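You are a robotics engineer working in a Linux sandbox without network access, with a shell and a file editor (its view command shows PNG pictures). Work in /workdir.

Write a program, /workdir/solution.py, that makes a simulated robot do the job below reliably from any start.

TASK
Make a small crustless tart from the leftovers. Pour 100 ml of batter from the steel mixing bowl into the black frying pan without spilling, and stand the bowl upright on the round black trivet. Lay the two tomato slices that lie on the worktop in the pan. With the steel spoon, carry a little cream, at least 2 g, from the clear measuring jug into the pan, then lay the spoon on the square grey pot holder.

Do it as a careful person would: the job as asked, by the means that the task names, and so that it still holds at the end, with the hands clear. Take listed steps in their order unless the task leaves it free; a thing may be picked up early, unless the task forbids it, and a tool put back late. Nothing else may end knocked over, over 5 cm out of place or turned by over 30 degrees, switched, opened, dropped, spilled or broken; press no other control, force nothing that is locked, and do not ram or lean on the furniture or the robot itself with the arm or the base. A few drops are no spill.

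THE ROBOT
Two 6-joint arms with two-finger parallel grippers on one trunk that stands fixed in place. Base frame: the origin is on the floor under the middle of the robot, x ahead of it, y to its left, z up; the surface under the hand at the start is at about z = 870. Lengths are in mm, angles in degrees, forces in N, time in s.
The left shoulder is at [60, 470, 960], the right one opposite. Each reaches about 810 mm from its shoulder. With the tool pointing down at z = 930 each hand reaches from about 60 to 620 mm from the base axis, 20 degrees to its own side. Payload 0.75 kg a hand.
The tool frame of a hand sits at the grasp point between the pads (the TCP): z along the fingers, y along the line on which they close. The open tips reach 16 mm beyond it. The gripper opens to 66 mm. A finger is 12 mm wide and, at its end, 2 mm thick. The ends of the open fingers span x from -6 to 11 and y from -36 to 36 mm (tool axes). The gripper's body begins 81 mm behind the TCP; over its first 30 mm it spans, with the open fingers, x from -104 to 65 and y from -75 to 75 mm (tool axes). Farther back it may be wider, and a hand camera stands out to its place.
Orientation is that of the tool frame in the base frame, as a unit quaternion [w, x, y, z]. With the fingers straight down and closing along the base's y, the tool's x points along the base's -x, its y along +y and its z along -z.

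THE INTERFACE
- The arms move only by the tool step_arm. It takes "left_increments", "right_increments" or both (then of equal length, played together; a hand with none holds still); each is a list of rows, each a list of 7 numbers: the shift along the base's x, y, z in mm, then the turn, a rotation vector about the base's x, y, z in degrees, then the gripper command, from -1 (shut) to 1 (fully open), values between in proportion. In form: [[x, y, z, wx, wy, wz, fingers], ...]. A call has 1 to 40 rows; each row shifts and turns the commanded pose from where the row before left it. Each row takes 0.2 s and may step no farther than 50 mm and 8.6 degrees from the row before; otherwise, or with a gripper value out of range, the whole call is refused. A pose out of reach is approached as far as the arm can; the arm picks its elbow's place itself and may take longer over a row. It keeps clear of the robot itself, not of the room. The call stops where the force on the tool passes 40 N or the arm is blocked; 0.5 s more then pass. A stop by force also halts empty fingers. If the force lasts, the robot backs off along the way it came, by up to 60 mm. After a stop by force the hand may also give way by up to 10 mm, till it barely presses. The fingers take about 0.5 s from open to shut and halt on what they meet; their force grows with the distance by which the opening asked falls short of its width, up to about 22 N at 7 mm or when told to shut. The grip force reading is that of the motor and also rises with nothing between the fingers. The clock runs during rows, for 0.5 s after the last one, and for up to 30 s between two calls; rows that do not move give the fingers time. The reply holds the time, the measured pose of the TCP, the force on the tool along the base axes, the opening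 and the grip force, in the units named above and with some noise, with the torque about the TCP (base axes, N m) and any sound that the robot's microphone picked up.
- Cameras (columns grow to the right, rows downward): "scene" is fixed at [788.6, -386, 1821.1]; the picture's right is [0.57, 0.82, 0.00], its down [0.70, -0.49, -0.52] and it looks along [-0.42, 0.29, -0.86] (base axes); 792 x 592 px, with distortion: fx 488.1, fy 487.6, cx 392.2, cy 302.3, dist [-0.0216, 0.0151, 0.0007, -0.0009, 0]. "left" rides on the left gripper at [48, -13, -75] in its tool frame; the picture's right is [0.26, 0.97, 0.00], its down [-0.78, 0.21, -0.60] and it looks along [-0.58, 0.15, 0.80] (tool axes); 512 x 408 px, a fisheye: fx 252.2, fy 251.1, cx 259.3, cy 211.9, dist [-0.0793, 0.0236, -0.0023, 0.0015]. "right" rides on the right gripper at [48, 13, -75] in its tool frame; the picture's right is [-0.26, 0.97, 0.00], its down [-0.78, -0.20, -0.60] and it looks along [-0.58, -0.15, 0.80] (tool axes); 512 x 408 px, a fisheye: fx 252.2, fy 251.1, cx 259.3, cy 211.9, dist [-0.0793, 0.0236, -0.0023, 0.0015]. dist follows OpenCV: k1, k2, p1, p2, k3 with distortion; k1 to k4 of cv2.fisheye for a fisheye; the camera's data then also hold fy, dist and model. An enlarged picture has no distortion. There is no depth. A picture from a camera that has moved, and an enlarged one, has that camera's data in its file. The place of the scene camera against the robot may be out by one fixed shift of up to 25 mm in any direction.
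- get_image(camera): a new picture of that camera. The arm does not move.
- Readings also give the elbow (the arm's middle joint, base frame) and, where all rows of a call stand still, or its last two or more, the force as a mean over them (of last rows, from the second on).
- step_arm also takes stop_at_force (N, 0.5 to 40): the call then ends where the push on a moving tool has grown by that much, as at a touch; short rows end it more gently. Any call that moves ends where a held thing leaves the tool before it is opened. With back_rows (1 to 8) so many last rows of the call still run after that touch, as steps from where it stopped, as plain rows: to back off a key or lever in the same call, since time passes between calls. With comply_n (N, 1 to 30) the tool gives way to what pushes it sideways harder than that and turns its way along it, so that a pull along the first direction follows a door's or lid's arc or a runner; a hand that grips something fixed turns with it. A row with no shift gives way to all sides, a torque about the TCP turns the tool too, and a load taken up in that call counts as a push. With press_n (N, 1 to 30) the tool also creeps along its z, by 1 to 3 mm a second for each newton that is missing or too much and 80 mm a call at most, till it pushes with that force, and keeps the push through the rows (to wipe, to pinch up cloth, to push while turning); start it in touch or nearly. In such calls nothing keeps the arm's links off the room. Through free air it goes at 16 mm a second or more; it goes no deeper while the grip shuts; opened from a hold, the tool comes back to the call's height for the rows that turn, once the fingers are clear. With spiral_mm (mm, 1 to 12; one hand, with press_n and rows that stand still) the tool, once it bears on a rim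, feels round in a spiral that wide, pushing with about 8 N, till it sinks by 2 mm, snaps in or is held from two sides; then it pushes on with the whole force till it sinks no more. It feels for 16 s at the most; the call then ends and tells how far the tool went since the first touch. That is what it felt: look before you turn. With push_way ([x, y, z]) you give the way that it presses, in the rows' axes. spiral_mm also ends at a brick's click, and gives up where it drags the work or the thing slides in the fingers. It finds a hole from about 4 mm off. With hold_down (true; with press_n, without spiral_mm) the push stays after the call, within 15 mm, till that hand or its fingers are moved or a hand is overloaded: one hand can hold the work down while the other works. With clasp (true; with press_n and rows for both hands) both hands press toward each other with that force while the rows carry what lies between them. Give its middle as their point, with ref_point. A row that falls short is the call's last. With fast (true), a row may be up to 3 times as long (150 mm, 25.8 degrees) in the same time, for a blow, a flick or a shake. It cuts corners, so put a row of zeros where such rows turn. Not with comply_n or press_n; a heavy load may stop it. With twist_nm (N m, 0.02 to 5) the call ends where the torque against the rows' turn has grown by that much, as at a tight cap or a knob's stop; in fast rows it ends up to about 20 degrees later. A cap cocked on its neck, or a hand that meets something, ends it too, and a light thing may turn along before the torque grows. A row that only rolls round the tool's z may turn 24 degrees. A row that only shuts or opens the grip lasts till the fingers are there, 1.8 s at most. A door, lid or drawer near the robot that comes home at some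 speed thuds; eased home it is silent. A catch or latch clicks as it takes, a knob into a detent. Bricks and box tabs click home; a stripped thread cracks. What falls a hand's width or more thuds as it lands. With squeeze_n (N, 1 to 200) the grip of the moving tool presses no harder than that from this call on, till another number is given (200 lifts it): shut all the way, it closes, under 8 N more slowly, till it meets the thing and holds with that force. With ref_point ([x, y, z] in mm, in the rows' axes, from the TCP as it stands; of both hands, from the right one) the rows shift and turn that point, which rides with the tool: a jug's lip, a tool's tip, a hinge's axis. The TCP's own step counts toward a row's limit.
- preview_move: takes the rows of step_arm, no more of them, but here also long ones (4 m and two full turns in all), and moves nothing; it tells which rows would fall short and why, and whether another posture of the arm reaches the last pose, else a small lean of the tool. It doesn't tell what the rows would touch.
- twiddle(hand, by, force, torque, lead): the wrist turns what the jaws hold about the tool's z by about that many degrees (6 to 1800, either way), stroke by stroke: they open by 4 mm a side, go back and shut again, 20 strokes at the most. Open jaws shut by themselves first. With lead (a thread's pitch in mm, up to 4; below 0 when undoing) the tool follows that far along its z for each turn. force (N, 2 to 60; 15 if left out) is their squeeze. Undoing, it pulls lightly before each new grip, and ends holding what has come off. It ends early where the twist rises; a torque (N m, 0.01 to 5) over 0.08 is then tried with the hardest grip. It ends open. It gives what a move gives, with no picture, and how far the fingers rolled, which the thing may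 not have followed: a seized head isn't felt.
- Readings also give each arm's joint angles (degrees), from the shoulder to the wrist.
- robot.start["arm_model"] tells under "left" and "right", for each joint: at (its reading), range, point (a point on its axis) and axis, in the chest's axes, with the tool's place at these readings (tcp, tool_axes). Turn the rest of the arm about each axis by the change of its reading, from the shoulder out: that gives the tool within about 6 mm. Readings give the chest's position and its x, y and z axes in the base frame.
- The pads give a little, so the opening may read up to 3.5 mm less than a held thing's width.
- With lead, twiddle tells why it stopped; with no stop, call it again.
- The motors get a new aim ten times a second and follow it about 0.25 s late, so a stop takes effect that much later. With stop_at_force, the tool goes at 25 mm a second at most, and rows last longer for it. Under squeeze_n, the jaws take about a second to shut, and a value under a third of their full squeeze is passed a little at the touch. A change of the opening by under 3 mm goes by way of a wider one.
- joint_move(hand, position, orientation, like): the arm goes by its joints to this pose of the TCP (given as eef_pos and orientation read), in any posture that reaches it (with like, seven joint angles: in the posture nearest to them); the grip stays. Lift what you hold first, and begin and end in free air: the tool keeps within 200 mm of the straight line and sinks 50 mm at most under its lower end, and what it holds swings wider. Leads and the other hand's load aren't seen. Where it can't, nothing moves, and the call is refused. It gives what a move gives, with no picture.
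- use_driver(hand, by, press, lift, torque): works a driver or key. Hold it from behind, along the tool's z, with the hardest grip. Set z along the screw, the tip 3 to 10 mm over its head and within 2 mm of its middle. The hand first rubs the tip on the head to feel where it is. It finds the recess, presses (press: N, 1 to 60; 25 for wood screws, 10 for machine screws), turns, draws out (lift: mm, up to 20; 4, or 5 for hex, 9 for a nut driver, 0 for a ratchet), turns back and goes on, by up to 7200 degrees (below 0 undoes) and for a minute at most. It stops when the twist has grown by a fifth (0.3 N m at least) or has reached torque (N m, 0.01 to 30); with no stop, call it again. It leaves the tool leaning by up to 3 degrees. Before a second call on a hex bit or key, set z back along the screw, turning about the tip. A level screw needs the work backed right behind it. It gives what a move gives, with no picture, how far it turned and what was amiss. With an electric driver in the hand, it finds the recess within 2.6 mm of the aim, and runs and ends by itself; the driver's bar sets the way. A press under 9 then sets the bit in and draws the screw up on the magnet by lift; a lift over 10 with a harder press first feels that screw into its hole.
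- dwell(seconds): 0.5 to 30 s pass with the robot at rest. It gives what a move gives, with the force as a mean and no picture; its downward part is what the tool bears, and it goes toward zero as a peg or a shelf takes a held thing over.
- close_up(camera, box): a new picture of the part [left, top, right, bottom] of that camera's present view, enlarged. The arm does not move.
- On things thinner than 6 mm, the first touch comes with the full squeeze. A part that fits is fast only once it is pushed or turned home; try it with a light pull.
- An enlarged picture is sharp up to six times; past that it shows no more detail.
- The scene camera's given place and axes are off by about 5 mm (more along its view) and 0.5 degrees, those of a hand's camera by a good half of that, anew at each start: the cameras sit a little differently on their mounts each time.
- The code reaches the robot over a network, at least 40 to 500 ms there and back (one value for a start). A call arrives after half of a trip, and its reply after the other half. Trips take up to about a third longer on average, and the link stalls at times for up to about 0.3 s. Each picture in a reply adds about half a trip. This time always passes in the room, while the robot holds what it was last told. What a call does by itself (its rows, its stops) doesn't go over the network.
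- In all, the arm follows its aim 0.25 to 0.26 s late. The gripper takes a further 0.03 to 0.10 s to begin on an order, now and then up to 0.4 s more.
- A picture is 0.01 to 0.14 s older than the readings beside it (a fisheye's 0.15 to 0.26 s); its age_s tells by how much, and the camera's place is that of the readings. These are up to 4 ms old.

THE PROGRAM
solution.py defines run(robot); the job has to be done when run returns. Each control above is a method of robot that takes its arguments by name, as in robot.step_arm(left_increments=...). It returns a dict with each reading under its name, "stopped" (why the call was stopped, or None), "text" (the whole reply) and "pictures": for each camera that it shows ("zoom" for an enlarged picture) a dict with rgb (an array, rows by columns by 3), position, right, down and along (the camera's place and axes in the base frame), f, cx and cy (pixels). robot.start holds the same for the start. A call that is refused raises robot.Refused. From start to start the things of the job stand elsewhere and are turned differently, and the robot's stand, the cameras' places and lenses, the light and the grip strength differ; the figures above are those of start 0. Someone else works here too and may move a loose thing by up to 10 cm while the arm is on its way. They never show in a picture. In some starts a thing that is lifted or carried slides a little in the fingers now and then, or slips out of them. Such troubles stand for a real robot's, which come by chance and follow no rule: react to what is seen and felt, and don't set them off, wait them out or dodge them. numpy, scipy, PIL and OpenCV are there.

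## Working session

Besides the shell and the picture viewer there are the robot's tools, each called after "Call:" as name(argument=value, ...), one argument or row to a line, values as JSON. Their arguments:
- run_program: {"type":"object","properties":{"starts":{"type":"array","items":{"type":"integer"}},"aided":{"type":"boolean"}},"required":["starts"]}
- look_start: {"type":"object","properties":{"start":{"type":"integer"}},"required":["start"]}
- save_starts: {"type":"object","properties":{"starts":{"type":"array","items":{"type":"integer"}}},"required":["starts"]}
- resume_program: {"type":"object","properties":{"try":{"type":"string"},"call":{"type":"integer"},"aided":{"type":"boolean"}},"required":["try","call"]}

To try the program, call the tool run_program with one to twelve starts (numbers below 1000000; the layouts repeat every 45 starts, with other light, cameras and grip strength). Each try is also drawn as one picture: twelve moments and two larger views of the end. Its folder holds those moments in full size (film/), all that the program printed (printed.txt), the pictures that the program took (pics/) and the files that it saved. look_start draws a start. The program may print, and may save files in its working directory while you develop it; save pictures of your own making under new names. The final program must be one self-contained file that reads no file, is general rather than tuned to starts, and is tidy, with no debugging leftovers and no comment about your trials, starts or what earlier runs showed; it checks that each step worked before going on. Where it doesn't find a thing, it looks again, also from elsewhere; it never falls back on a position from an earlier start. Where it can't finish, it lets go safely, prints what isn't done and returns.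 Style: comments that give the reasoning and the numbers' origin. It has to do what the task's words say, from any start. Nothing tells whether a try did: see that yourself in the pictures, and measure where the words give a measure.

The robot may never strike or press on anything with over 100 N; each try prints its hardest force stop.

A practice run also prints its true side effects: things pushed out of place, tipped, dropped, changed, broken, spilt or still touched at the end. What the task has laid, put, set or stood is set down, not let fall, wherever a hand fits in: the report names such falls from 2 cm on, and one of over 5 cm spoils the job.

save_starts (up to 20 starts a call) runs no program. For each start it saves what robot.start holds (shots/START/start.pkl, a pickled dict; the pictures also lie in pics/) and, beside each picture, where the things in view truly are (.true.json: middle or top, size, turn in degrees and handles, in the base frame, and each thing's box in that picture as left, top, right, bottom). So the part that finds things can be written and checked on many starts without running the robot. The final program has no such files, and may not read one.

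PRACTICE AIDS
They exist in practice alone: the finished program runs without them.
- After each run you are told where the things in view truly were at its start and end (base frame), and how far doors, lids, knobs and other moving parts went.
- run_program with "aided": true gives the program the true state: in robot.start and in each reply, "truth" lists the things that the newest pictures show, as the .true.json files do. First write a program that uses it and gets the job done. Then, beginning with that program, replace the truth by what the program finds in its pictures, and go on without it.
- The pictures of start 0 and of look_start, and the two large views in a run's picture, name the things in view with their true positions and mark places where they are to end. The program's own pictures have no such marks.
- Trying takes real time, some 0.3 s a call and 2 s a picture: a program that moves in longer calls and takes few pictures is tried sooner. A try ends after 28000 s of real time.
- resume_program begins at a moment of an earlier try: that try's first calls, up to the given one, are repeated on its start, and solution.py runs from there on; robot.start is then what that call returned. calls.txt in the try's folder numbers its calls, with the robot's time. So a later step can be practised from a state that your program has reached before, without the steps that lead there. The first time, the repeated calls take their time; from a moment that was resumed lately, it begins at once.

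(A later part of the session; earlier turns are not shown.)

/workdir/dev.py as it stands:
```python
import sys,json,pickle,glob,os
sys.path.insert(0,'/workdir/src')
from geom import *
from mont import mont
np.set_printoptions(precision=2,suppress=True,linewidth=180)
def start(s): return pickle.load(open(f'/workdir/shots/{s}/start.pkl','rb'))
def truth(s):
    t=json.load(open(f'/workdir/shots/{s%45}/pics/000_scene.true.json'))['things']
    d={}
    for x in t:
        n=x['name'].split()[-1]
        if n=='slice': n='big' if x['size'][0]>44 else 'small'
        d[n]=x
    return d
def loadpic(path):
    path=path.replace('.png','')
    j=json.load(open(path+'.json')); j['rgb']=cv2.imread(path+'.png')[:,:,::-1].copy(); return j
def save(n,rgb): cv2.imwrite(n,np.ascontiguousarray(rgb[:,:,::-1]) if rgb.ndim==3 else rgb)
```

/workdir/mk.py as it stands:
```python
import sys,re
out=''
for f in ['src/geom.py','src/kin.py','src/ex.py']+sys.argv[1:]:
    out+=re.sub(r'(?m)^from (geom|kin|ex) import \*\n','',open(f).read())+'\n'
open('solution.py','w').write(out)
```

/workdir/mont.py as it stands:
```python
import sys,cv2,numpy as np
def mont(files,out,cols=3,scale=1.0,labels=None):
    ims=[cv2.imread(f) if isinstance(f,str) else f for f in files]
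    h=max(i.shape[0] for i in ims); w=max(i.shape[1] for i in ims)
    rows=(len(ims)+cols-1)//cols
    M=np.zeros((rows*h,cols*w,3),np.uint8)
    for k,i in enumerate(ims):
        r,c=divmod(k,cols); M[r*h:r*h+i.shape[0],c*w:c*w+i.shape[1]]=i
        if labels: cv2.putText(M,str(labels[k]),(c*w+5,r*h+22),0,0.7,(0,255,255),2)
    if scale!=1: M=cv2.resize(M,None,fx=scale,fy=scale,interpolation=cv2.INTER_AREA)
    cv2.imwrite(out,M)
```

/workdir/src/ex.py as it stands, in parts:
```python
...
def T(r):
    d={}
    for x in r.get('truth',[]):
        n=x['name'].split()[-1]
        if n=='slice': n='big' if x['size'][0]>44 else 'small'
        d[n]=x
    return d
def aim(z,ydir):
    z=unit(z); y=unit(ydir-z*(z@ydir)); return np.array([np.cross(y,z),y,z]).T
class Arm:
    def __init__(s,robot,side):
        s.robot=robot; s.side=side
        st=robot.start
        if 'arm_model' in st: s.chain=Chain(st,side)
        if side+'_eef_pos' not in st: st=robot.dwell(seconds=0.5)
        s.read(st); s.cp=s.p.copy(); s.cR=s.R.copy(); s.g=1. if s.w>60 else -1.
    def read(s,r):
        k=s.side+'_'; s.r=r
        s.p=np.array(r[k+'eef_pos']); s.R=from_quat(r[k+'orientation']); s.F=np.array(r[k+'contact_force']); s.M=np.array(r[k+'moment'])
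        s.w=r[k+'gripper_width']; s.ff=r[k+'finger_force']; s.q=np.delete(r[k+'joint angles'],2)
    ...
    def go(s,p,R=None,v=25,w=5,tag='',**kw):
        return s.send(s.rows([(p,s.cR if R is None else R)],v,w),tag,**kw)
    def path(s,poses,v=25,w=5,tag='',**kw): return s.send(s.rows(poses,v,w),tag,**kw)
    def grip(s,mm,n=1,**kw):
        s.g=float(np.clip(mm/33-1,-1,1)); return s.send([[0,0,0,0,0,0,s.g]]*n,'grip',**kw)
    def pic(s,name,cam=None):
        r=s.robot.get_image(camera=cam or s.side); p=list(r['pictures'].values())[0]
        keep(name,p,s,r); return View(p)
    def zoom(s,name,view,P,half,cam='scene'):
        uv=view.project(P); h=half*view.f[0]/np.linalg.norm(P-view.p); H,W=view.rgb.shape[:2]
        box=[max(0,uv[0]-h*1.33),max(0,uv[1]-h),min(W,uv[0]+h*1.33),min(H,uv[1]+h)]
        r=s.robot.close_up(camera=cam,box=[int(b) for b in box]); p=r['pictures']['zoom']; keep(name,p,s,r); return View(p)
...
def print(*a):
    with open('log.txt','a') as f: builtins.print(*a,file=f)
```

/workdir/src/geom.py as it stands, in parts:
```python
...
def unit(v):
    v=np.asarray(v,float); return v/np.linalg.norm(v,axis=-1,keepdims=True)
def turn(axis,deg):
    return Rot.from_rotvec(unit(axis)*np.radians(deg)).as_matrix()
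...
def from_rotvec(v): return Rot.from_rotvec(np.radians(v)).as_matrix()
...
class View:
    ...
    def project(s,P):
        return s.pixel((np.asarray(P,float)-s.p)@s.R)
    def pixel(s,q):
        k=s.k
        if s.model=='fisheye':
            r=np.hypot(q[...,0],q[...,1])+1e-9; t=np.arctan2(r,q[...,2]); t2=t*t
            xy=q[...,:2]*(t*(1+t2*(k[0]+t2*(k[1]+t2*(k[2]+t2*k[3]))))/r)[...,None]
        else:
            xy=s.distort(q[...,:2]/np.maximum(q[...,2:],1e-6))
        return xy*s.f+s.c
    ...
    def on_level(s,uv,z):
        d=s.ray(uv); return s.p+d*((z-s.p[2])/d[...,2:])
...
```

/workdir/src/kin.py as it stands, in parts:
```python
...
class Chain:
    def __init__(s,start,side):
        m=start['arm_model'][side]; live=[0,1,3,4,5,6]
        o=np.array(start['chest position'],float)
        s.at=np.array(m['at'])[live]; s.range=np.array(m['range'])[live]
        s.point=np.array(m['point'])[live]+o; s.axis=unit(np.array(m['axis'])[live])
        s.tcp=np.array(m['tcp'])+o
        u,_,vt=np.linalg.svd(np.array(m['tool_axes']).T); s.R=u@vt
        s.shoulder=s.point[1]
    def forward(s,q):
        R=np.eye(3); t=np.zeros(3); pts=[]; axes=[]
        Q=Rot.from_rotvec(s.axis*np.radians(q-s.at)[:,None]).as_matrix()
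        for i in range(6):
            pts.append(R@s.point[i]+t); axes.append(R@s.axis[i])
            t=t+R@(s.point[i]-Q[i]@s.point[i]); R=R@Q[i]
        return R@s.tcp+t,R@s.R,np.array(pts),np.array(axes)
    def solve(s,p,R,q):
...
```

View /workdir/v/a.png

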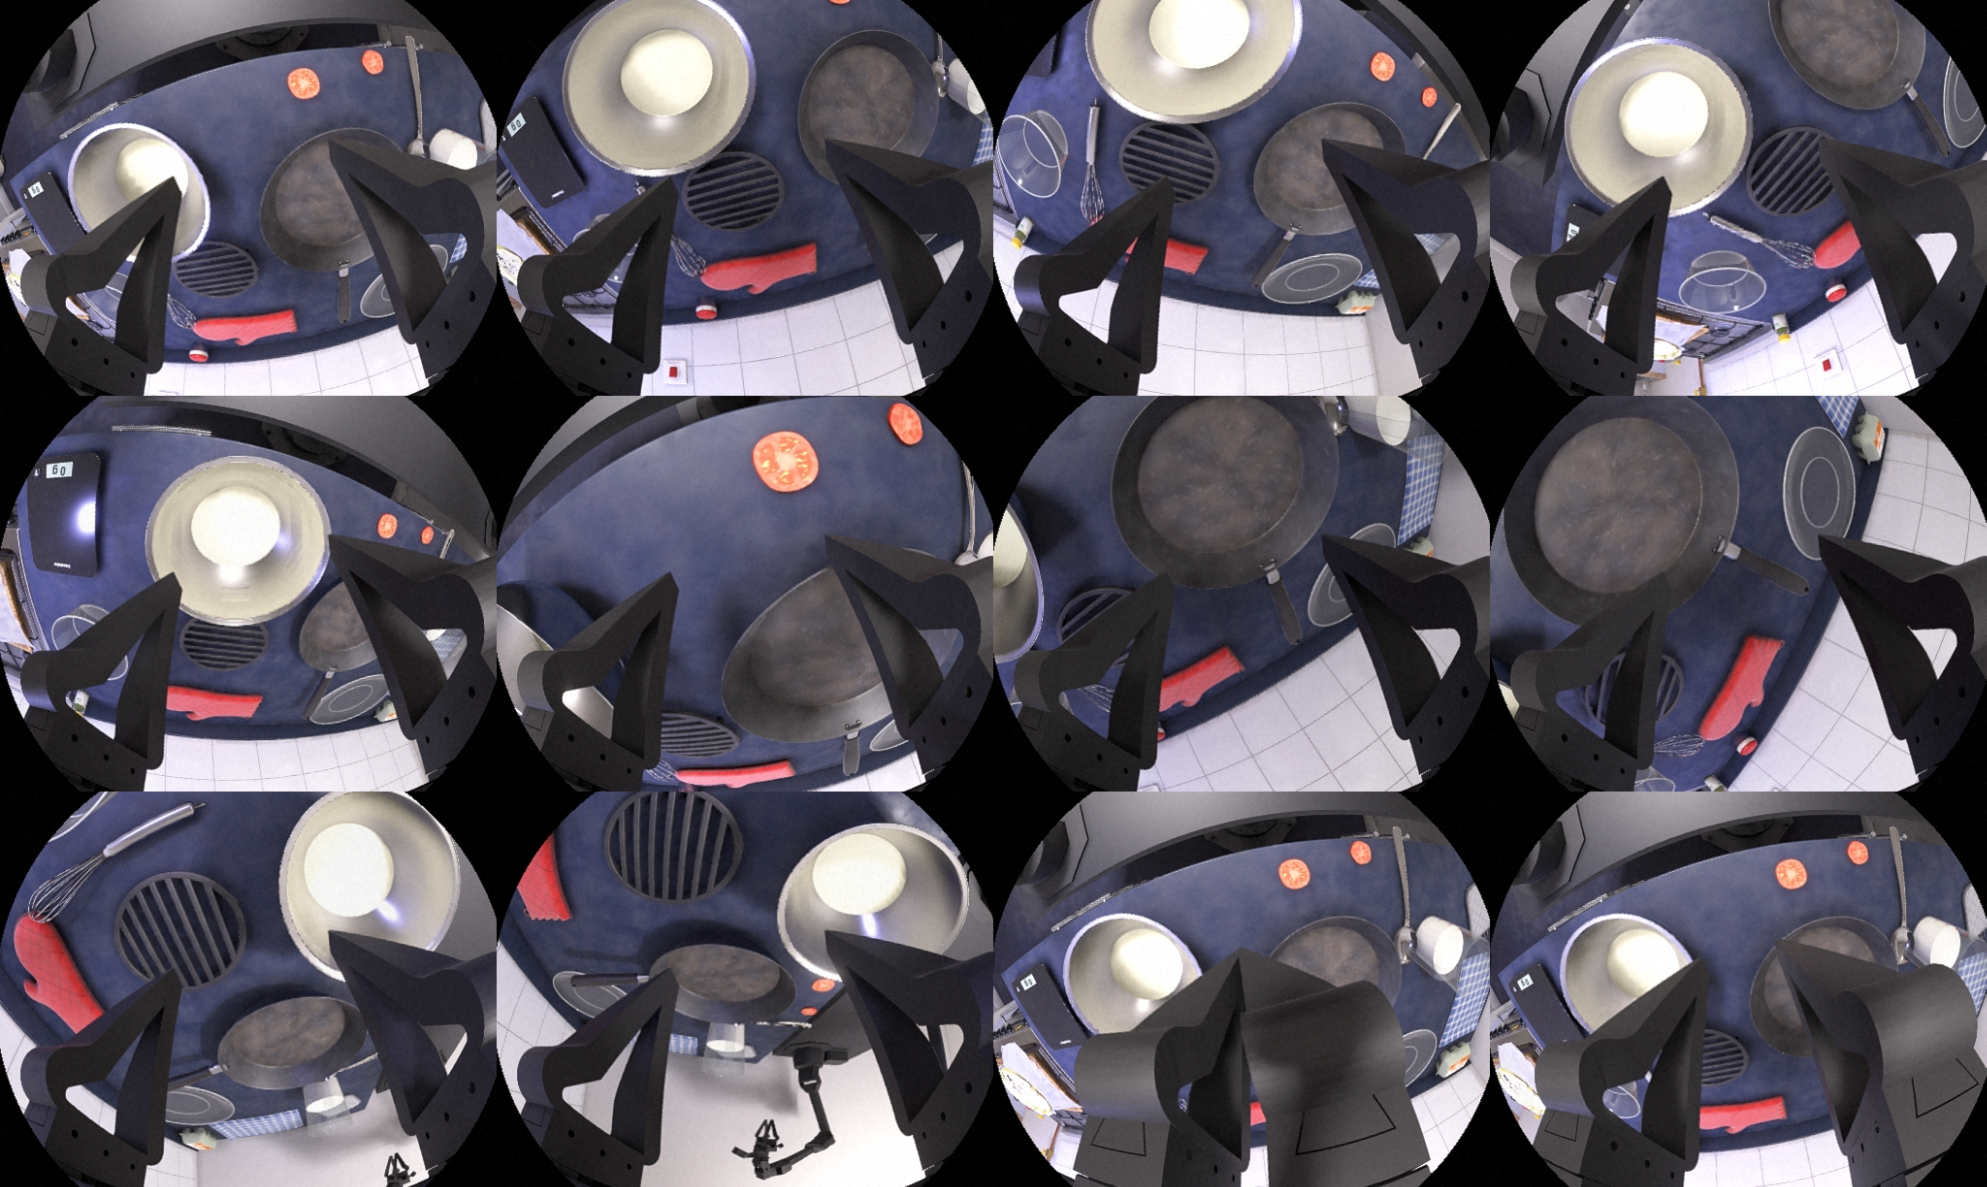

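```bash
cd /workdir && cat > pose_true.py <<'E'
from dev import *
from kin import *
import copy
def finger_mask(v,tcp,R,w):
    m=np.zeros(v.rgb.shape[:2],np.uint8)
    for sg in (1,-1):
        pts=np.array([[-8,-2,18],[8,-2,18],[-8,4,18],[8,4,18],[24,34,-42],[-20,34,-42],[34,40,-50],[30,-2,-60],[-30,-2,-60],[34,44,-80],[-40,44,-80],[-45,-8,-80]],float)
        pts[:,1]=sg*(pts[:,1]+w/2)
        P=pts@R.T+tcp
        t=np.linspace(0,1,6)[:,None,None,None]
        Q=(P[:,None]*t+P[None]*(1-t)).reshape(-1,3)
        cv2.fillConvexPoly(m,cv2.convexHull(v.project(Q).round().astype(np.int32)),1)
    yy,xx=np.indices(m.shape)
    m[np.hypot(xx-v.c[0],yy-v.c[1])>250]=1
    m[:3]=1;m[-3:]=1;m[:,:3]=1;m[:,-3:]=1
    return m==0
def samp(im,uv):
    uv=uv.astype(np.float32)
    sh=uv.shape[:-1]; uv=uv.reshape(-1,sh[-1],2)
    o=cv2.remap(im,uv[...,0],uv[...,1],cv2.INTER_LINEAR)
    return o.reshape(sh+im.shape[2:])
def ring(c,r,n=90,da=0):
    a=np.arange(n)*2*np.pi/n+da
    return np.array(c)+r*np.stack([np.cos(a),np.sin(a),0*a],1)
G=dict(bowl=(110,973),pan=(140,920),floor=(104,875),trivet=(90,886),big=(23,874),small=(19,874),pool=(66,893))
def circles(T,G=G):
    ctr={k:np.array(T[k]['centre'][:2]) for k in ('bowl','pan','trivet','big','small')}
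    ctr['pan']=ctr['pan']-[88,0]; ctr['floor']=ctr['pan']; ctr['pool']=ctr['bowl']
    return {k:(np.r_[ctr[k],G[k][1]],G[k][0]) for k in G}
def moved(v,x,pivot):
    w=copy.copy(v); D=from_rotvec(x[:3]); w.R=D@v.R; w.p=pivot+D@(v.p-pivot)+x[3:6]; return w
def edges(v,lg,ok,c,r,rng):
    n=int(max(24,r*0.9))
    uv=v.project(ring(c,r,n)); t=unit(v.project(ring(c,r,n,0.01))-uv); nn=np.stack([t[:,1],-t[:,0]],1)
    o=np.arange(-rng-1,rng+1.01,0.25)
    U=uv[:,None]+nn[:,None]*o[None,:,None]
    s=samp(lg,U); good=samp(ok.astype(np.float32),U).min(1)>0.99
    g=np.linalg.norm(s[:,8:]-s[:,:-8],axis=2); i=g.argmax(1)
    good&=(i>0)&(i<g.shape[1]-1)&(g.max(1)>0.08)
    return U[np.arange(n),i+4][good]
def resid(v,uv,c,r):
    P=v.on_level(uv,c[2]); d=unit(P-c); Q=c+r*d
    a=v.project(Q); t=unit(v.project(Q+np.cross(Z,d))-a)
    return (uv-a)[:,0]*t[:,1]-(uv-a)[:,1]*t[:,0]
def feat(rgb,s=0.8):
    l=np.log(cv2.GaussianBlur(rgb.astype(np.float32),(0,0),s)+40)
    return np.dstack([l.mean(2),3*(l[...,2]-l[...,0])]).astype(np.float32)
def true_pose(j,C,names=None):
    v=View(j); tcp=np.array(j['tcp']); R=np.array(j['R']); ok=finger_mask(v,tcp,R,j['w'])
    names=names or list(C)
    lg=feat(v.rgb); l2=feat(v.rgb,1.6)
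    gx=cv2.Sobel(l2,-1,1,0)/8*ok[...,None]; gy=cv2.Sobel(l2,-1,0,1)/8*ok[...,None]
    P=np.concatenate([ring(*C[k],int(max(24,C[k][1]*.5))) for k in names]); P2=np.concatenate([ring(*C[k],int(max(24,C[k][1]*.5)),0.01) for k in names])
    t=unit(v.project(P2)-v.project(P))
    a=np.arange(-8,8.1,0.8); cand=np.stack(np.meshgrid(a,a,a),-1).reshape(-1,3); D=from_rotvec(cand)
    q=(np.einsum('kji,nj->kni',D,P-tcp)+tcp-v.p)@v.R; uv=v.pixel(q)
    g=np.linalg.norm(samp(gx,uv)*t[None,:,1:]-samp(gy,uv)*t[None,:,:1],axis=2)
    x=np.r_[cand[np.minimum(g,0.08).sum(1).argmax()],0,0,0]
    for rng in (8,6,4,3,2):
        w=moved(v,x,tcp); E={k:edges(w,lg,ok,*C[k],rng) for k in names}; E={k:e for k,e in E.items() if len(e)>5}
        f=lambda x:np.concatenate([resid(moved(v,x,tcp),e,*C[k]) for k,e in E.items()]+[x[3:]/20])
        x=least_squares(f,x,loss='cauchy',f_scale=rng/3).x
    return x,E,np.median(np.abs(f(x))),ok
if __name__=='__main__':
    data=[];ims=[]
    for s in (0,30,12):
        C=circles(truth(s))
        for k in range(13):
            j=loadpic(f'runs/005_start{s}/c{k:02d}')
            x,E,e,ok=true_pose(j,C); data.append((s,j,x,E))
            print(s,k,x.round(1),round(e,2),sum(map(len,E.values())))
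            if s==0 and k in(0,1,4,7,9,6):
                im=j['rgb'][:,:,::-1].copy(); im[~ok]=im[~ok]//2+60
                for e in E.values():
                    for u in e: im[int(round(u[1])),int(round(u[0]))]=(0,255,0)
                ims.append(im)
    mont(ims,'v/a.png',3); pickle.dump(data,open('v/d.pkl','wb'))
E
python3 pose_true.py
```

```text
0 0 [ 4.1  3.1  0.9 -6.1  0.1 -2.5] 0.35 223
0 1 [  5.1   1.9   0.9 -10.1   5.9  -2. ] 0.35 236
0 2 [ 4.9  1.6 -0.1 -4.9  1.8 -3.7] 0.39 235
0 3 [ 4.7  1.4  2.1 -5.6 -0.  -4. ] 0.28 236
0 4 [ 6.   1.1 -0.  -2.   3.  -4.7] 0.32 193
0 5 [ 4.1  3.2 -0.6 -5.8 -7.   1.7] 0.36 145
0 6 [ 4.1  4.  -1.6 -6.4 -0.8  6.8] 0.34 125
0 7 [ 5.   1.6  0.7 -7.6 -8.  -5.7] 0.38 129
0 8 [  4.6  -4.   56.2   1.4  -7.4 -12.5] 0.4 87
0 9 [ 5.6  0.8 -0.3  0.1  2.9  4.4] 0.35 254
0 10 [ 4.3  0.1 -0.8  2.4  0.   8.9] 0.44 299
0 11 [ 5.8  2.   0.3 -2.7 -0.8 -0.1] 0.33 164
0 12 [ 4.7  4.5  0.6 -7.9 -5.2 -4.3] 0.29 221
30 0 [ 5.1  2.2  0.  -7.7  4.   1.6] 0.28 235
30 1 [ 5.7  0.6 -0.2 -6.6  4.8  1.9] 0.34 236
30 2 [ 5.5  0.2 -0.2 -6.8  5.2  0.1] 0.44 251
30 3 [ 5.4  0.5  0.1 -6.1  5.1  0.4] 0.27 234
30 4 [ 6.4 -0.3 -0.2 -5.4  4.9 -0.6] 0.49 224
30 5 [ 3.9  2.8 -2.2 -6.8  8.7  3.9] 0.53 156
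30 6 [ 4.8  3.  -2.2 -4.1  3.5  4.9] 0.54 126
30 7 [ 5.9  0.7 -0.4 -8.7 -1.2  5. ] 0.36 128
30 8 [ 7.6 -3.  56.3  1.4 -6.7 -7. ] 0.25 77
30 9 [ 5.5 -0.5 -0.4  0.8  2.3  5.8] 0.29 244
30 10 [ 5.4 -1.  -1.3  3.1 -1.  10.7] 0.36 268
30 11 [ 5.6  1.5 -1.7 -5.3  6.4  2.9] 0.3 195
30 12 [ 5.6  2.5 -0.  -7.5  2.4  3.8] 0.33 233
12 0 [ 3.3 -0.2  3.7 -2.8  2.6 -1. ] 0.32 227
12 1 [ 2.4 -1.3  3.6 -4.   2.8 -0.7] 0.31 207
12 2 [ 1.9 -1.6  3.6 -2.7  4.7 -3.4] 0.53 238
12 3 [ 1.7 -1.3  4.  -3.4  3.1 -2.6] 0.34 221
12 4 [ 2.8 -2.1  4.  -0.8  3.7 -4.9] 0.34 169
12 5 [ 1.2 -0.1  2.9 -1.1  8.  -1.3] 0.55 138
12 6 [ 2.2  0.1  3.1 -0.3  5.2  0.9] 0.47 119
12 7 [ 1.4 -2.3  3.9 -6.5 -0.1  1.3] 0.44 150
12 8 [  5.9 -10.3  70.4   1.2  -6.6 -13. ] 0.41 67
12 9 [ 0.5 -2.6  4.  -2.7  3.8 12.1] 0.57 257
12 10 [ 1.8 -3.6  2.8 -1.4  2.2 -0.6] 0.46 271
12 11 [ 4.8 -0.9  2.9 -1.3  2.8 -4.1] 0.44 160
12 12 [ 3.3 -0.   3.7 -2.9  1.2 -2.2] 0.32 226
```

View /workdir/v/a.png

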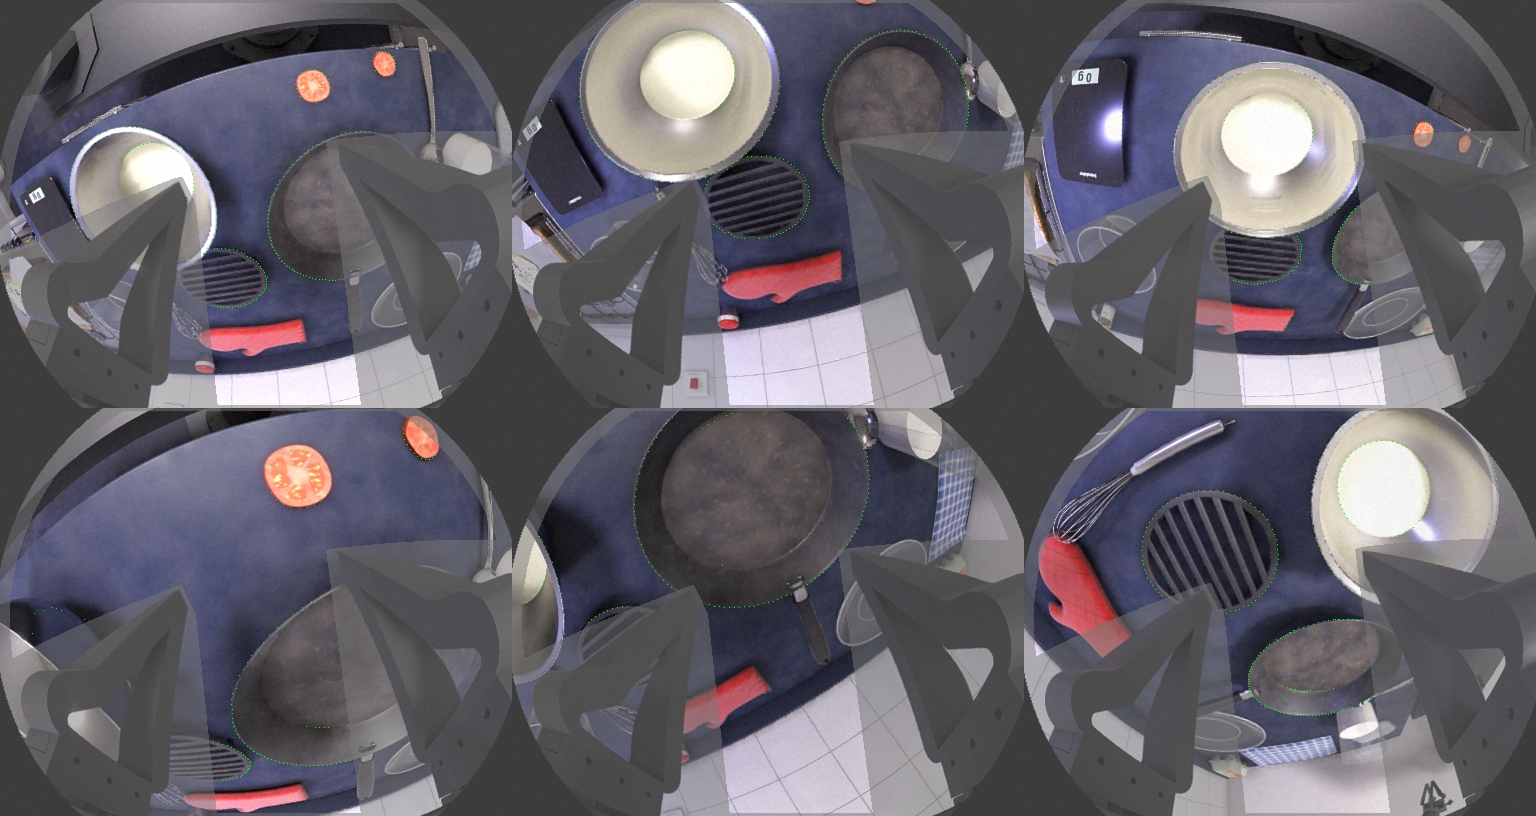

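```bash
cd /workdir && cat > ba1.py <<'E'
from pose_true import *
data=[d for d in pickle.load(open('v/d.pkl','rb')) if abs(d[2][2])<20]
S=(0,30,12); ch=Chain(start(0),'right'); names=list(G)
TT={s:truth(s) for s in S}
pre=[]
for s,j,x,E in data:
    p,R,pts,ax=ch.forward(np.array(j['q'])); tcp=np.array(j['tcp'])
    J=np.r_[ax.T,np.radians(np.cross(ax,p-pts).T)]
    pre.append((View(j),tcp,np.array(j['R']),J))
def geo(g):
    return {k:(G[k][0]+g[2*i],G[k][1]+g[2*i+1]) for i,k in enumerate(names)}
def pose(z,i):
    s=data[i][0]; v,tcp,R,J=pre[i]; a=z[14+12*S.index(s):][:12]
    x=J@a[:6]+np.r_[R@a[6:9],R@a[9:12]]
    if len(z)>50: x=x+z[50+6*i:][:6]
    return x
def f(z):
    Gz=geo(z[:14]); Cs={s:circles(TT[s],Gz) for s in S}; out=[]
    for i,(s,j,_,E) in enumerate(data):
        w=moved(pre[i][0],pose(z,i),pre[i][1])
        out+=[resid(w,e,*Cs[s][k]) for k,e in E.items()]
    a=z[14:50].reshape(3,12)
    out+=[(a[:,6:9]/0.3).ravel(),(a[:,9:]/3).ravel(),z[:14]/20]
    if len(z)>50: out+=[(z[50:].reshape(-1,6)/[2,2,2,6,6,6]).ravel()]
    return np.concatenate(out)
z=np.zeros(50)
z=least_squares(f,z,loss='soft_l1',max_nfev=15).x
z=least_squares(f,z,loss='cauchy',max_nfev=15).x
print(np.median(np.abs(f(z))),geo(z[:14].round(1))); print(z[14:].reshape(3,12))
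z=least_squares(f,np.r_[z,np.zeros(6*len(data))],loss='cauchy',max_nfev=10).x
print(np.median(np.abs(f(z))),geo(z[:14].round(1))); print(z[14:50].reshape(3,12))
for i in range(len(data)): print(data[i][0],np.round(data[i][1]['q']),pose(z,i).round(1),z[50+6*i:][:6].round(1))
E
time python3 ba1.py | sed 's/np.float64//g'
```

```text
0.7772013627559428 {'bowl': ((110.5), (983.6)), 'pan': ((139.9), (929.4)), 'floor': ((106.1), (887.4)), 'trivet': ((90.2), (896.1)), 'big': ((24.6), (883.1)), 'small': ((21.4), (883.0)), 'pool': ((64.8), (897.7))}
[[ -1.44  -0.74   1.71   4.89  -1.75  -0.2    0.01   0.04  -0.02   0.62   0.18 -14.55]
 [ -1.61  -1.66   1.     5.22  -1.89   0.19   0.02  -0.16  -0.03   1.95   1.01  -5.1 ]
 [ -0.26  -1.11   0.85   1.55  -1.86  -3.57   0.2    0.08   0.01   0.19   1.92  -5.81]]
0.3081287886799485 {'bowl': ((110.5), (983.9)), 'pan': ((140.2), (929.0)), 'floor': ((105.7), (886.7)), 'trivet': ((90.0), (896.2)), 'big': ((24.9), (883.1)), 'small': ((21.4), (883.0)), 'pool': ((64.8), (898.3))}
[[ -1.68  -1.19   2.42   5.11  -1.92  -0.55  -0.25  -0.12  -0.21   0.15  -0.88 -13.64]
 [ -1.54  -1.47   0.61   5.13  -1.58   0.23   0.03  -0.17  -0.     2.44   1.05  -5.51]
 [ -0.17  -1.28   0.99   1.46  -1.87  -3.54   0.07   0.03   0.02   0.23   1.4   -5.36]]
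0 [ 53.  13.  56.  -0. 112.  53.] [ 3.9  3.6  0.9 -4.8  1.3  9.8] [ 0.2  0.3  0.  -0.3 -0.  -0.4]
0 [ 36.   7.  65.  -5. 101.  34.] [ 5.6  2.5  1.2 -7.   2.9  8.1] [ 1.1  0.4  0.4 -0.3  0.4 -0. ]
0 [ 35.   7.  65.  -5. 101.  -6.] [ 4.7  1.6 -0.  -5.6  2.4  8.3] [ 0.2 -0.6 -0.9  0.4 -0.2 -0. ]
0 [ 36.   7.  65.  -6. 101.  74.] [ 4.1  1.2  2.2 -7.   2.6  7.5] [-0.1 -0.8  1.3  0.4 -0.4 -0.3]
0 [ 26. -14.  88.   1. 107.  -4.] [ 5.1  0.7 -0.  -4.8  6.2  7.3] [ 0.1 -0.8 -0.5  0.5 -0.1 -0.1]
0 [54. 18. 72.  0. 90. 53.] [ 2.8  3.3 -1.  -5.8 -1.4 10.8] [-1.  -0.3  0.1 -0.1 -0.7  0.3]
0 [54. 20. 81.  0. 79. 53.] [ 4.5  2.9 -1.7 -5.6 -1.6 11.4] [ 0.7 -0.6  0.2  0.4  0.3  0.7]
0 [44. 18. 64. -0. 71. 47.] [ 4.3  2.5  0.4 -6.8 -5.4  8.9] [ 0.2 -0.1  0.7  0.4  0.5 -0.7]
0 [ 15.  25.  49.   1. 109. -75.] [ 5.8  0.5 -0.5 -0.4  2.8 11.4] [ 0.7 -0.3 -0.9 -0.3 -0.1  0.1]
0 [   6.   21.   58.   20.  102. -109.] [ 4.8 -0.4 -1.   0.4 -0.3 16.2] [-0.4 -0.4 -0.5 -0.1  0.4  0.3]
0 [ 43.   8.  76.  15. 111.  47.] [ 5.   2.6  0.2 -1.4  2.3 12.3] [ 0.3 -0.3  1.1 -0.1 -0.3  0.1]
0 [ 53.  11.  58.   0. 112.  53.] [ 3.3  5.3  0.3 -5.4  0.9  9.7] [-0.3  2.1 -0.6 -0.6 -0.2 -0.4]
30 [ 53.  12.  57.  -0. 112.  53.] [ 5.   2.4  0.1 -7.6  4.5 12.6] [ 0.2  0.2 -0.1 -0.3  0.2 -0.1]
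30 [ 36.   8.  65.  -5. 101.  34.] [ 5.3  0.5 -0.1 -6.8  6.2 11.9] [-0.1 -0.2 -0.   0.4  0.1  0.5]
30 [ 35.   8.  65.  -5. 101.  -6.] [ 5.5  0.3 -0.2 -6.8  4.8 11.7] [ 0.1 -0.3 -0.1  0.5  0.5  0.2]
30 [ 36.   7.  65.  -6. 100.  74.] [ 5.   0.6  0.1 -6.   7.  11.4] [-0.3 -0.1  0.2  0.1 -0.4  0.1]
30 [ 26. -14.  87.   1. 107.  -4.] [ 5.7 -0.7 -0.3 -7.4  7.9 10.3] [ 0.2 -0.5  0.  -0.  -0.3  0.7]
30 [54. 18. 72.  0. 89. 54.] [ 4.9  2.8 -1.9 -6.6  5.8 13.5] [-0.1  0.3 -0.1 -0.6 -0.1 -0.3]
30 [54. 20. 81.  0. 79. 54.] [ 4.7  2.8 -2.7 -5.4  5.9 13.8] [-0.2  0.3 -0.  -0.2 -0.4 -0.2]
30 [44. 18. 65. -0. 71. 47.] [ 5.3  1.5 -0.9 -5.7  1.5 16.5] [-0.1 -0.1  0.2  0.  -0.1  0. ]
30 [ 15.  24.  49.   1. 109. -75.] [ 5.6 -1.1 -0.4 -1.2  2.2 13.9] [ 0.   0.  -0.  -0.  -0.  -0.4]
30 [   6.   21.   58.   20.  102. -109.] [ 5.5 -1.5 -1.3  1.3 -0.1 18.6] [ 0.   0.1 -0.1 -0.1 -0.5 -0.1]
30 [ 43.   8.  76.  15. 111.  47.] [ 5.3  1.9 -1.7 -4.9  7.3 15. ] [ 0.1  0.3 -0.2 -0.3  0.2 -0.1]
30 [ 53.  11.  58.   1. 111.  53.] [ 5.1  2.5 -0.  -7.7  4.5 13. ] [ 0.3  0.3 -0.1 -0.2  0.1  0.1]
12 [ 53.  12.  57.   0. 112.  53.] [ 2.9 -0.1  3.8 -2.8  4.2  9.4] [ 0.3  0.1 -0.1 -0.2  0.1 -0. ]
12 [ 36.   7.  65.  -5. 101.  34.] [ 1.9 -1.   3.8 -2.8  4.9  9.6] [ 0.1 -0.1 -0.1 -0.1  0.1  0.3]
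12 [ 35.   7.  65.  -5. 101.  -6.] [ 1.9 -1.4  3.6 -3.2  4.3  9.1] [ 0.1 -0.4 -0.3  0.2 -0.  -0.2]
12 [ 36.   7.  65.  -6. 100.  74.] [ 1.4 -0.9  3.9 -2.   4.2  9.2] [-0.3 -0.  -0.  -0.2 -0.4 -0.3]
12 [ 26. -14.  87.   1. 107.  -4.] [ 2.4 -2.2  3.9 -2.2  4.8  6.8] [ 0.2 -0.8  0.2  0.2 -0.   0.3]
12 [54. 18. 73.  0. 89. 53.] [ 2.5  0.1  3.3 -2.2  4.9 10.3] [-0.1  0.1 -0.   0.2 -0.1  0.1]
12 [54. 19. 82.  0. 78. 54.] [ 2.8 -0.   3.1 -1.9  5.4 10.7] [0.3 0.1 0.  0.2 0.3 0.3]
12 [44. 18. 65. -0. 71. 47.] [ 1.  -1.4  3.3 -3.7  2.5 13. ] [-0.4  0.2  0.1  0.  -0.  -0.3]
12 [ 15.  25.  49.   1. 109. -75.] [ 1.9 -2.   3.8 -0.6  3.4 10.9] [-0.1 -0.2  0.1 -0.1 -0.1  0.3]
12 [   6.   21.   58.   20.  102. -109.] [ 1.8 -3.3  2.8 -0.1  1.6 11.2] [-0.2 -0.2  0.1 -0.   0.3 -0.4]
12 [ 43.   7.  76.  14. 111.  47.] [ 4.1 -0.5  2.8 -1.1  5.   8.2] [ 0.4  0.  -0.  -0.4  0.1  0. ]
12 [ 53.  11.  57.   0. 111.  53.] [ 2.7  0.2  3.7 -2.7  3.9  9.1] [ 0.2  0.4 -0.2  0.  -0.1 -0.3]
real	1m59.962s
user	2m3.540s
sys	0m0.290s
```

```bash
cd /workdir && cat >> src/ex.py <<'E'
OFF={'right':np.array([-1.54,-1.0,0.61,5.13,-1.58,0.23]),'left':np.zeros(6)}
def real(a):
    q,_=a.chain.solve(a.p,a.R,a.q); return a.chain.forward(q+OFF[a.side])[:2]
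def order(a,p,R):
    q,e=a.chain.solve(np.array(p,float),R,a.q)
    if e>1: print('UNREACH',p,e,q)
    return a.chain.forward(q-OFF[a.side])[:2]
def to(a,p,R,fix=0,**kw):
    P,Q=order(a,p,R); r=a.go(P,Q,**kw)
    for i in range(fix):
        if np.linalg.norm(P-a.p)<2: break
        r=a.go(a.cp+(P-a.p),Q@a.R.T@a.cR,tag='fix')
    return r
def show(a,k):
    t=T(a.r).get(k); print('   ',k,t and (t['centre'],t['yaw'],t['tilt'],t['foot_top_z']),'real',real(a)[0])
E
python3 - <<'E'
from dev import *
s=start(0)
open('src/ex.py','a').write("MODEL="+repr({'arm_model':s['arm_model'],'chest position':s['chest position']})+"\n")
E
sed -i "s/if 'arm_model' in st: s.chain=Chain(st,side)/s.chain=Chain(MODEL,side)/" src/ex.py
cat > exp/e2.py <<'E'
def run(robot):
    L,R=Arm(robot,'left'),Arm(robot,'right')
    t=T(robot.start); b=np.array(t['bowl']['centre']); sc=View(robot.start['pictures']['scene'])
    d=unit([b[0]-230,b[1]-20,0]); 
    L.go([230,60,1010],aim(d-0.35*Z,np.cross(Z,d))); L.grip(66,3)
    v=L.pic('l0'); L.zoom('lz0',v,b,120,'left')
    out=np.array([0,-1.,0]); out=turn(Z,20)@out; lean=np.radians(14)
    z=-Z*np.cos(lean)-out*np.sin(lean); G=aim(z,-out)
    rim=np.r_[b[:2],975]+out*104
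    to(R,rim-z*100,G); to(R,rim-z*30,G,1); R.pic('r0')
    to(R,rim+z*25,G,2,v=10); show(R,'bowl'); R.pic('r1')
    for w in (40,25,15,8,0): R.grip(w); show(R,'bowl')
    R.pic('r2'); R.zoom('s2',sc,b,150)
    for i in range(4):
        R.go(R.cp+Z*20,v=5); show(R,'bowl')
    R.grip(0,20); show(R,'bowl')
    R.pic('r3'); R.zoom('s3',sc,b+Z*80,170); v=L.pic('l3'); L.zoom('lz3',v,b+Z*80,150,'left')
E
python3 mk.py exp/e2.py
```

```text
(no output)
```

Call:
run_program(
  starts=[30],
  aided=true,
)

```text
start 30: the program ran to its end; ended at 34 s after 27 calls; force stops 0; side effects: mixing bowl is still touched; picture: runs/006_start30/film.png
truly, at the start (base frame, mm): steel mixing bowl middle [338.0, -319.0, 922.0], turned 76.0 degrees; frying pan middle [578.0, -30.0, 913.0], turned 0.0 degrees; trivet middle [600.0, -290.0, 879.0], turned -90.0 degrees; tomato slice middle [269.0, -51.0, 873.0], turned -28.0 degrees; tomato slice middle [273.0, 80.0, 873.0], turned 45.0 degrees; steel spoon middle [344.0, 146.0, 881.0], turned -1.0 degrees; measuring jug middle [440.0, 216.0, 942.0], turned -90.0 degrees; pot holder middle [370.0, 448.0, 876.0], turned -41.0 degrees
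truly, at the end (base frame, mm): steel mixing bowl middle [330.0, -322.0, 986.0], turned 80.0 degrees; frying pan middle [578.0, -30.0, 913.0], turned 0.0 degrees; trivet middle [600.0, -290.0, 879.0], turned -90.0 degrees; tomato slice middle [269.0, -51.0, 873.0], turned -28.0 degrees; tomato slice middle [273.0, 80.0, 873.0], turned 45.0 degrees; steel spoon middle [344.0, 146.0, 881.0], turned -1.0 degrees; measuring jug middle [440.0, 216.0, 942.0], turned -90.0 degrees; pot holder middle [370.0, 448.0, 876.0], turned -41.0 degrees; kitchen scale middle [380.0, -630.0, 879.0], turned -90.0 degrees; whisk middle [655.0, -435.0, 897.0], turned 2.0 degrees; top worktop drawer middle [468.0, -497.0, 746.0], slid to 0.0 (shut 0.0, open 475.0); kitchen scale tare button middle [294.0, -685.0, 889.0], slid to -0.0 (shut 0.0, open 2.0); clear plastic bowl middle [635.0, -575.0, 906.0], turned -90.0 degrees; second worktop drawer middle [468.0, -497.0, 610.0], slid to 0.0 (shut 0.0, open 475.0)
truly, parts that move: kitchen scale tare button slides from 0 (shut) to 2 (open) mm: -0 at the start, -0 to -0 on the way, -0 at the end; top worktop drawer slides from 0 (shut) to 475 (open) mm: 0 at the start, 0 to 0 on the way, 0 at the end; second worktop drawer slides from 0 (shut) to 475 (open) mm: 0 at the start, 0 to 0 on the way, 0 at the end
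```

```bash
cd /workdir && cat > last.py <<'E'
import sys,glob,os
from mont import mont
d=sorted(glob.glob('runs/*'),key=os.path.getmtime)[-1]; print(d)
if sys.argv[1:]: mont([f'{d}/{n}.png' for n in sys.argv[3:]],'v/a.png',int(sys.argv[1]),float(sys.argv[2]),sys.argv[3:])
if os.path.exists(d+'/log.txt'): print(open(d+'/log.txt').read())
E
python3 last.py 3 0.75 lz0 r0 r2 s2 s3 lz3
```

```text
runs/006_start30
l  t=4.2 p [ 234.2   66.6 1029.6] err [ 4.2  6.6 19.6] [7.  9.1 8.5] F [ 3.1 -9.7  3.5] w 65.9 0.0 q [ 67. -11. 129. -12.   2.  18.] 
l grip t=5.6 p [ 234.1   66.8 1029.3] err [ 4.1  6.8 19.3] [7.  9.2 8.7] F [ 2.1 -8.3  3.3] w 65.9 0.0 q [ 67. -11. 129. -12.   1.  19.] 
r  t=9.9 p [ 375.2 -448.  1068.9] err [-3.9  0.4  2.1] [ 0.9  0.5 -0.3] F [-13.1  -0.6  -8.3] w 65.9 0.1 q [ -1.  -3.  93.   9.  98. -22.] 
r  t=11.2 p [ 371.2 -435.3 1007. ] err [-1.3 -2.8  8.1] [ 0.7  0.  -0.5] F [ 0.2 -0.9  6.3] w 65.9 0.0 q [  1.  -3. 105.   9.  86. -23.] 
r fix t=12.2 p [ 371.7 -431.4  998.2] err [-2.1 -1.8  7.4] [ 1.1 -0.2 -0.3] F [ 1.5 -0.6  5.6] w 65.9 0.1 q [  2.  -3. 106.   9.  84. -23.] 
r  t=14.2 p [ 366.1 -422.2  952.7] err [-1.1 -2.9  7.2] [ 1.  -0.2 -0.4] F [ 1.8 -0.7  7.9] w 65.9 0.0 q [  3.  -1. 114.  10.  75. -24.] 
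r fix t=15.1 p [ 366.6 -418.5  945.5] err [-1.8 -2.1  7.2] [ 1.  -0.2 -0.1] F [ 2.1 -0.8  6.1] w 65.9 0.1 q [  4.  -0. 114.   9.  74. -23.] 
    bowl ([635.0, -575.0, 906.0], -90.0, 0, [870.0, 941.0]) real [ 370.8 -410.2  950.7]
r grip t=16.5 p [ 366.4 -418.3  944.1] err [-2.  -1.9  5.8] [1. 0. 0.] F [0.  0.3 3.9] w 40.0 0.0 q [  4.  -0. 114.   9.  74. -23.] 
    bowl ([635.0, -575.0, 906.0], -90.0, 0, [870.0, 941.0]) real [ 370.6 -410.   949.3]
r grip t=17.6 p [ 366.2 -418.2  943.7] err [-2.2 -1.8  5.4] [ 1.   0.1 -0.1] F [-4.1 -1.5  1.3] w 25.0 0.0 q [  4.  -0. 114.   9.  74. -23.] 
    bowl ([635.0, -575.0, 906.0], -90.0, 0, [870.0, 941.0]) real [ 370.4 -409.9  948.9]
r grip t=18.8 p [ 366.1 -418.4  943.2] err [-2.3 -2.   4.9] [1.1 0.1 0. ] F [-3.4 -0.2  2.5] w 15.0 0.2 q [  4.  -0. 114.   9.  74. -23.] 
    bowl ([635.0, -575.0, 906.0], -90.0, 0, [870.0, 941.0]) real [ 370.4 -410.1  948.4]
r grip t=20.7 p [ 366.  -417.9  943.1] err [-2.4 -1.5  4.8] [ 1.   0.2 -0.7] F [-0.4 -0.8  2.8] w 11.5 19.6 q [  4.  -0. 114.   9.  74. -22.] 
    bowl ([635.0, -575.0, 906.0], -90.0, 0, [870.0, 941.0]) real [ 370.3 -409.6  948.3]
r grip t=21.6 p [ 366.  -417.5  943.4] err [-2.4 -1.1  5.1] [ 1.2  0.2 -0.8] F [3.5 1.3 5.1] w 11.4 32.7 q [  4.  -0. 114.   9.  73. -22.] 
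    bowl ([635.0, -575.0, 906.0], -90.0, 0, [870.0, 941.0]) real [ 370.3 -409.2  948.7]
r  t=23.8 p [ 363.7 -419.4  950.8] err [-4.7 -3.  -7.5] [ 0.6  1.8 -0.2] F [ -3.4  -0.2 -11.7] w 10.9 33.5 q [  4.  -0. 112.   9.  76. -22.] 
    bowl ([635.0, -575.0, 906.0], -90.0, 0, [870.0, 941.0]) real [ 367.8 -410.7  955.8]
r  t=25.3 p [ 364.6 -419.4  968.8] err [-3.8 -3.  -9.5] [ 0.5  2.3 -0.1] F [  0.4  -0.2 -13.4] w 10.9 33.3 q [  4.  -1. 110.   8.  80. -22.] 
    bowl ([635.0, -575.0, 906.0], -90.0, 0, [870.0, 941.0]) real [ 368.3 -410.4  973.8]
r  t=26.8 p [ 365.6 -418.9  988.6] err [-2.8 -2.5 -9.7] [ 0.5  2.3 -0.1] F [  1.4  -0.7 -13.4] w 10.9 33.1 q [  4.  -2. 107.   8.  84. -21.] 
    bowl ([635.0, -575.0, 906.0], -90.0, 0, [870.0, 941.0]) real [ 368.9 -409.7  993.7]
r  t=28.3 p [ 366.5 -418.8 1008.8] err [-1.9 -2.4 -9.5] [ 0.5  2.4 -0.1] F [  1.1  -0.6 -13.5] w 10.9 32.8 q [  4.  -2. 104.   8.  88. -21.] 
    bowl ([635.0, -575.0, 906.0], -90.0, 0, [870.0, 941.0]) real [ 369.5 -409.5 1013.9]
r grip t=33.0 p [ 367.2 -419.  1010.7] err [-1.2 -2.6 -7.6] [ 0.6  2.  -0. ] F [ 3.8  1.  -9.9] w 10.9 33.7 q [  4.  -3. 103.   8.  88. -21.] 
    bowl ([635.0, -575.0, 906.0], -90.0, 0, [870.0, 941.0]) real [ 370.2 -409.7 1015.8]
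```

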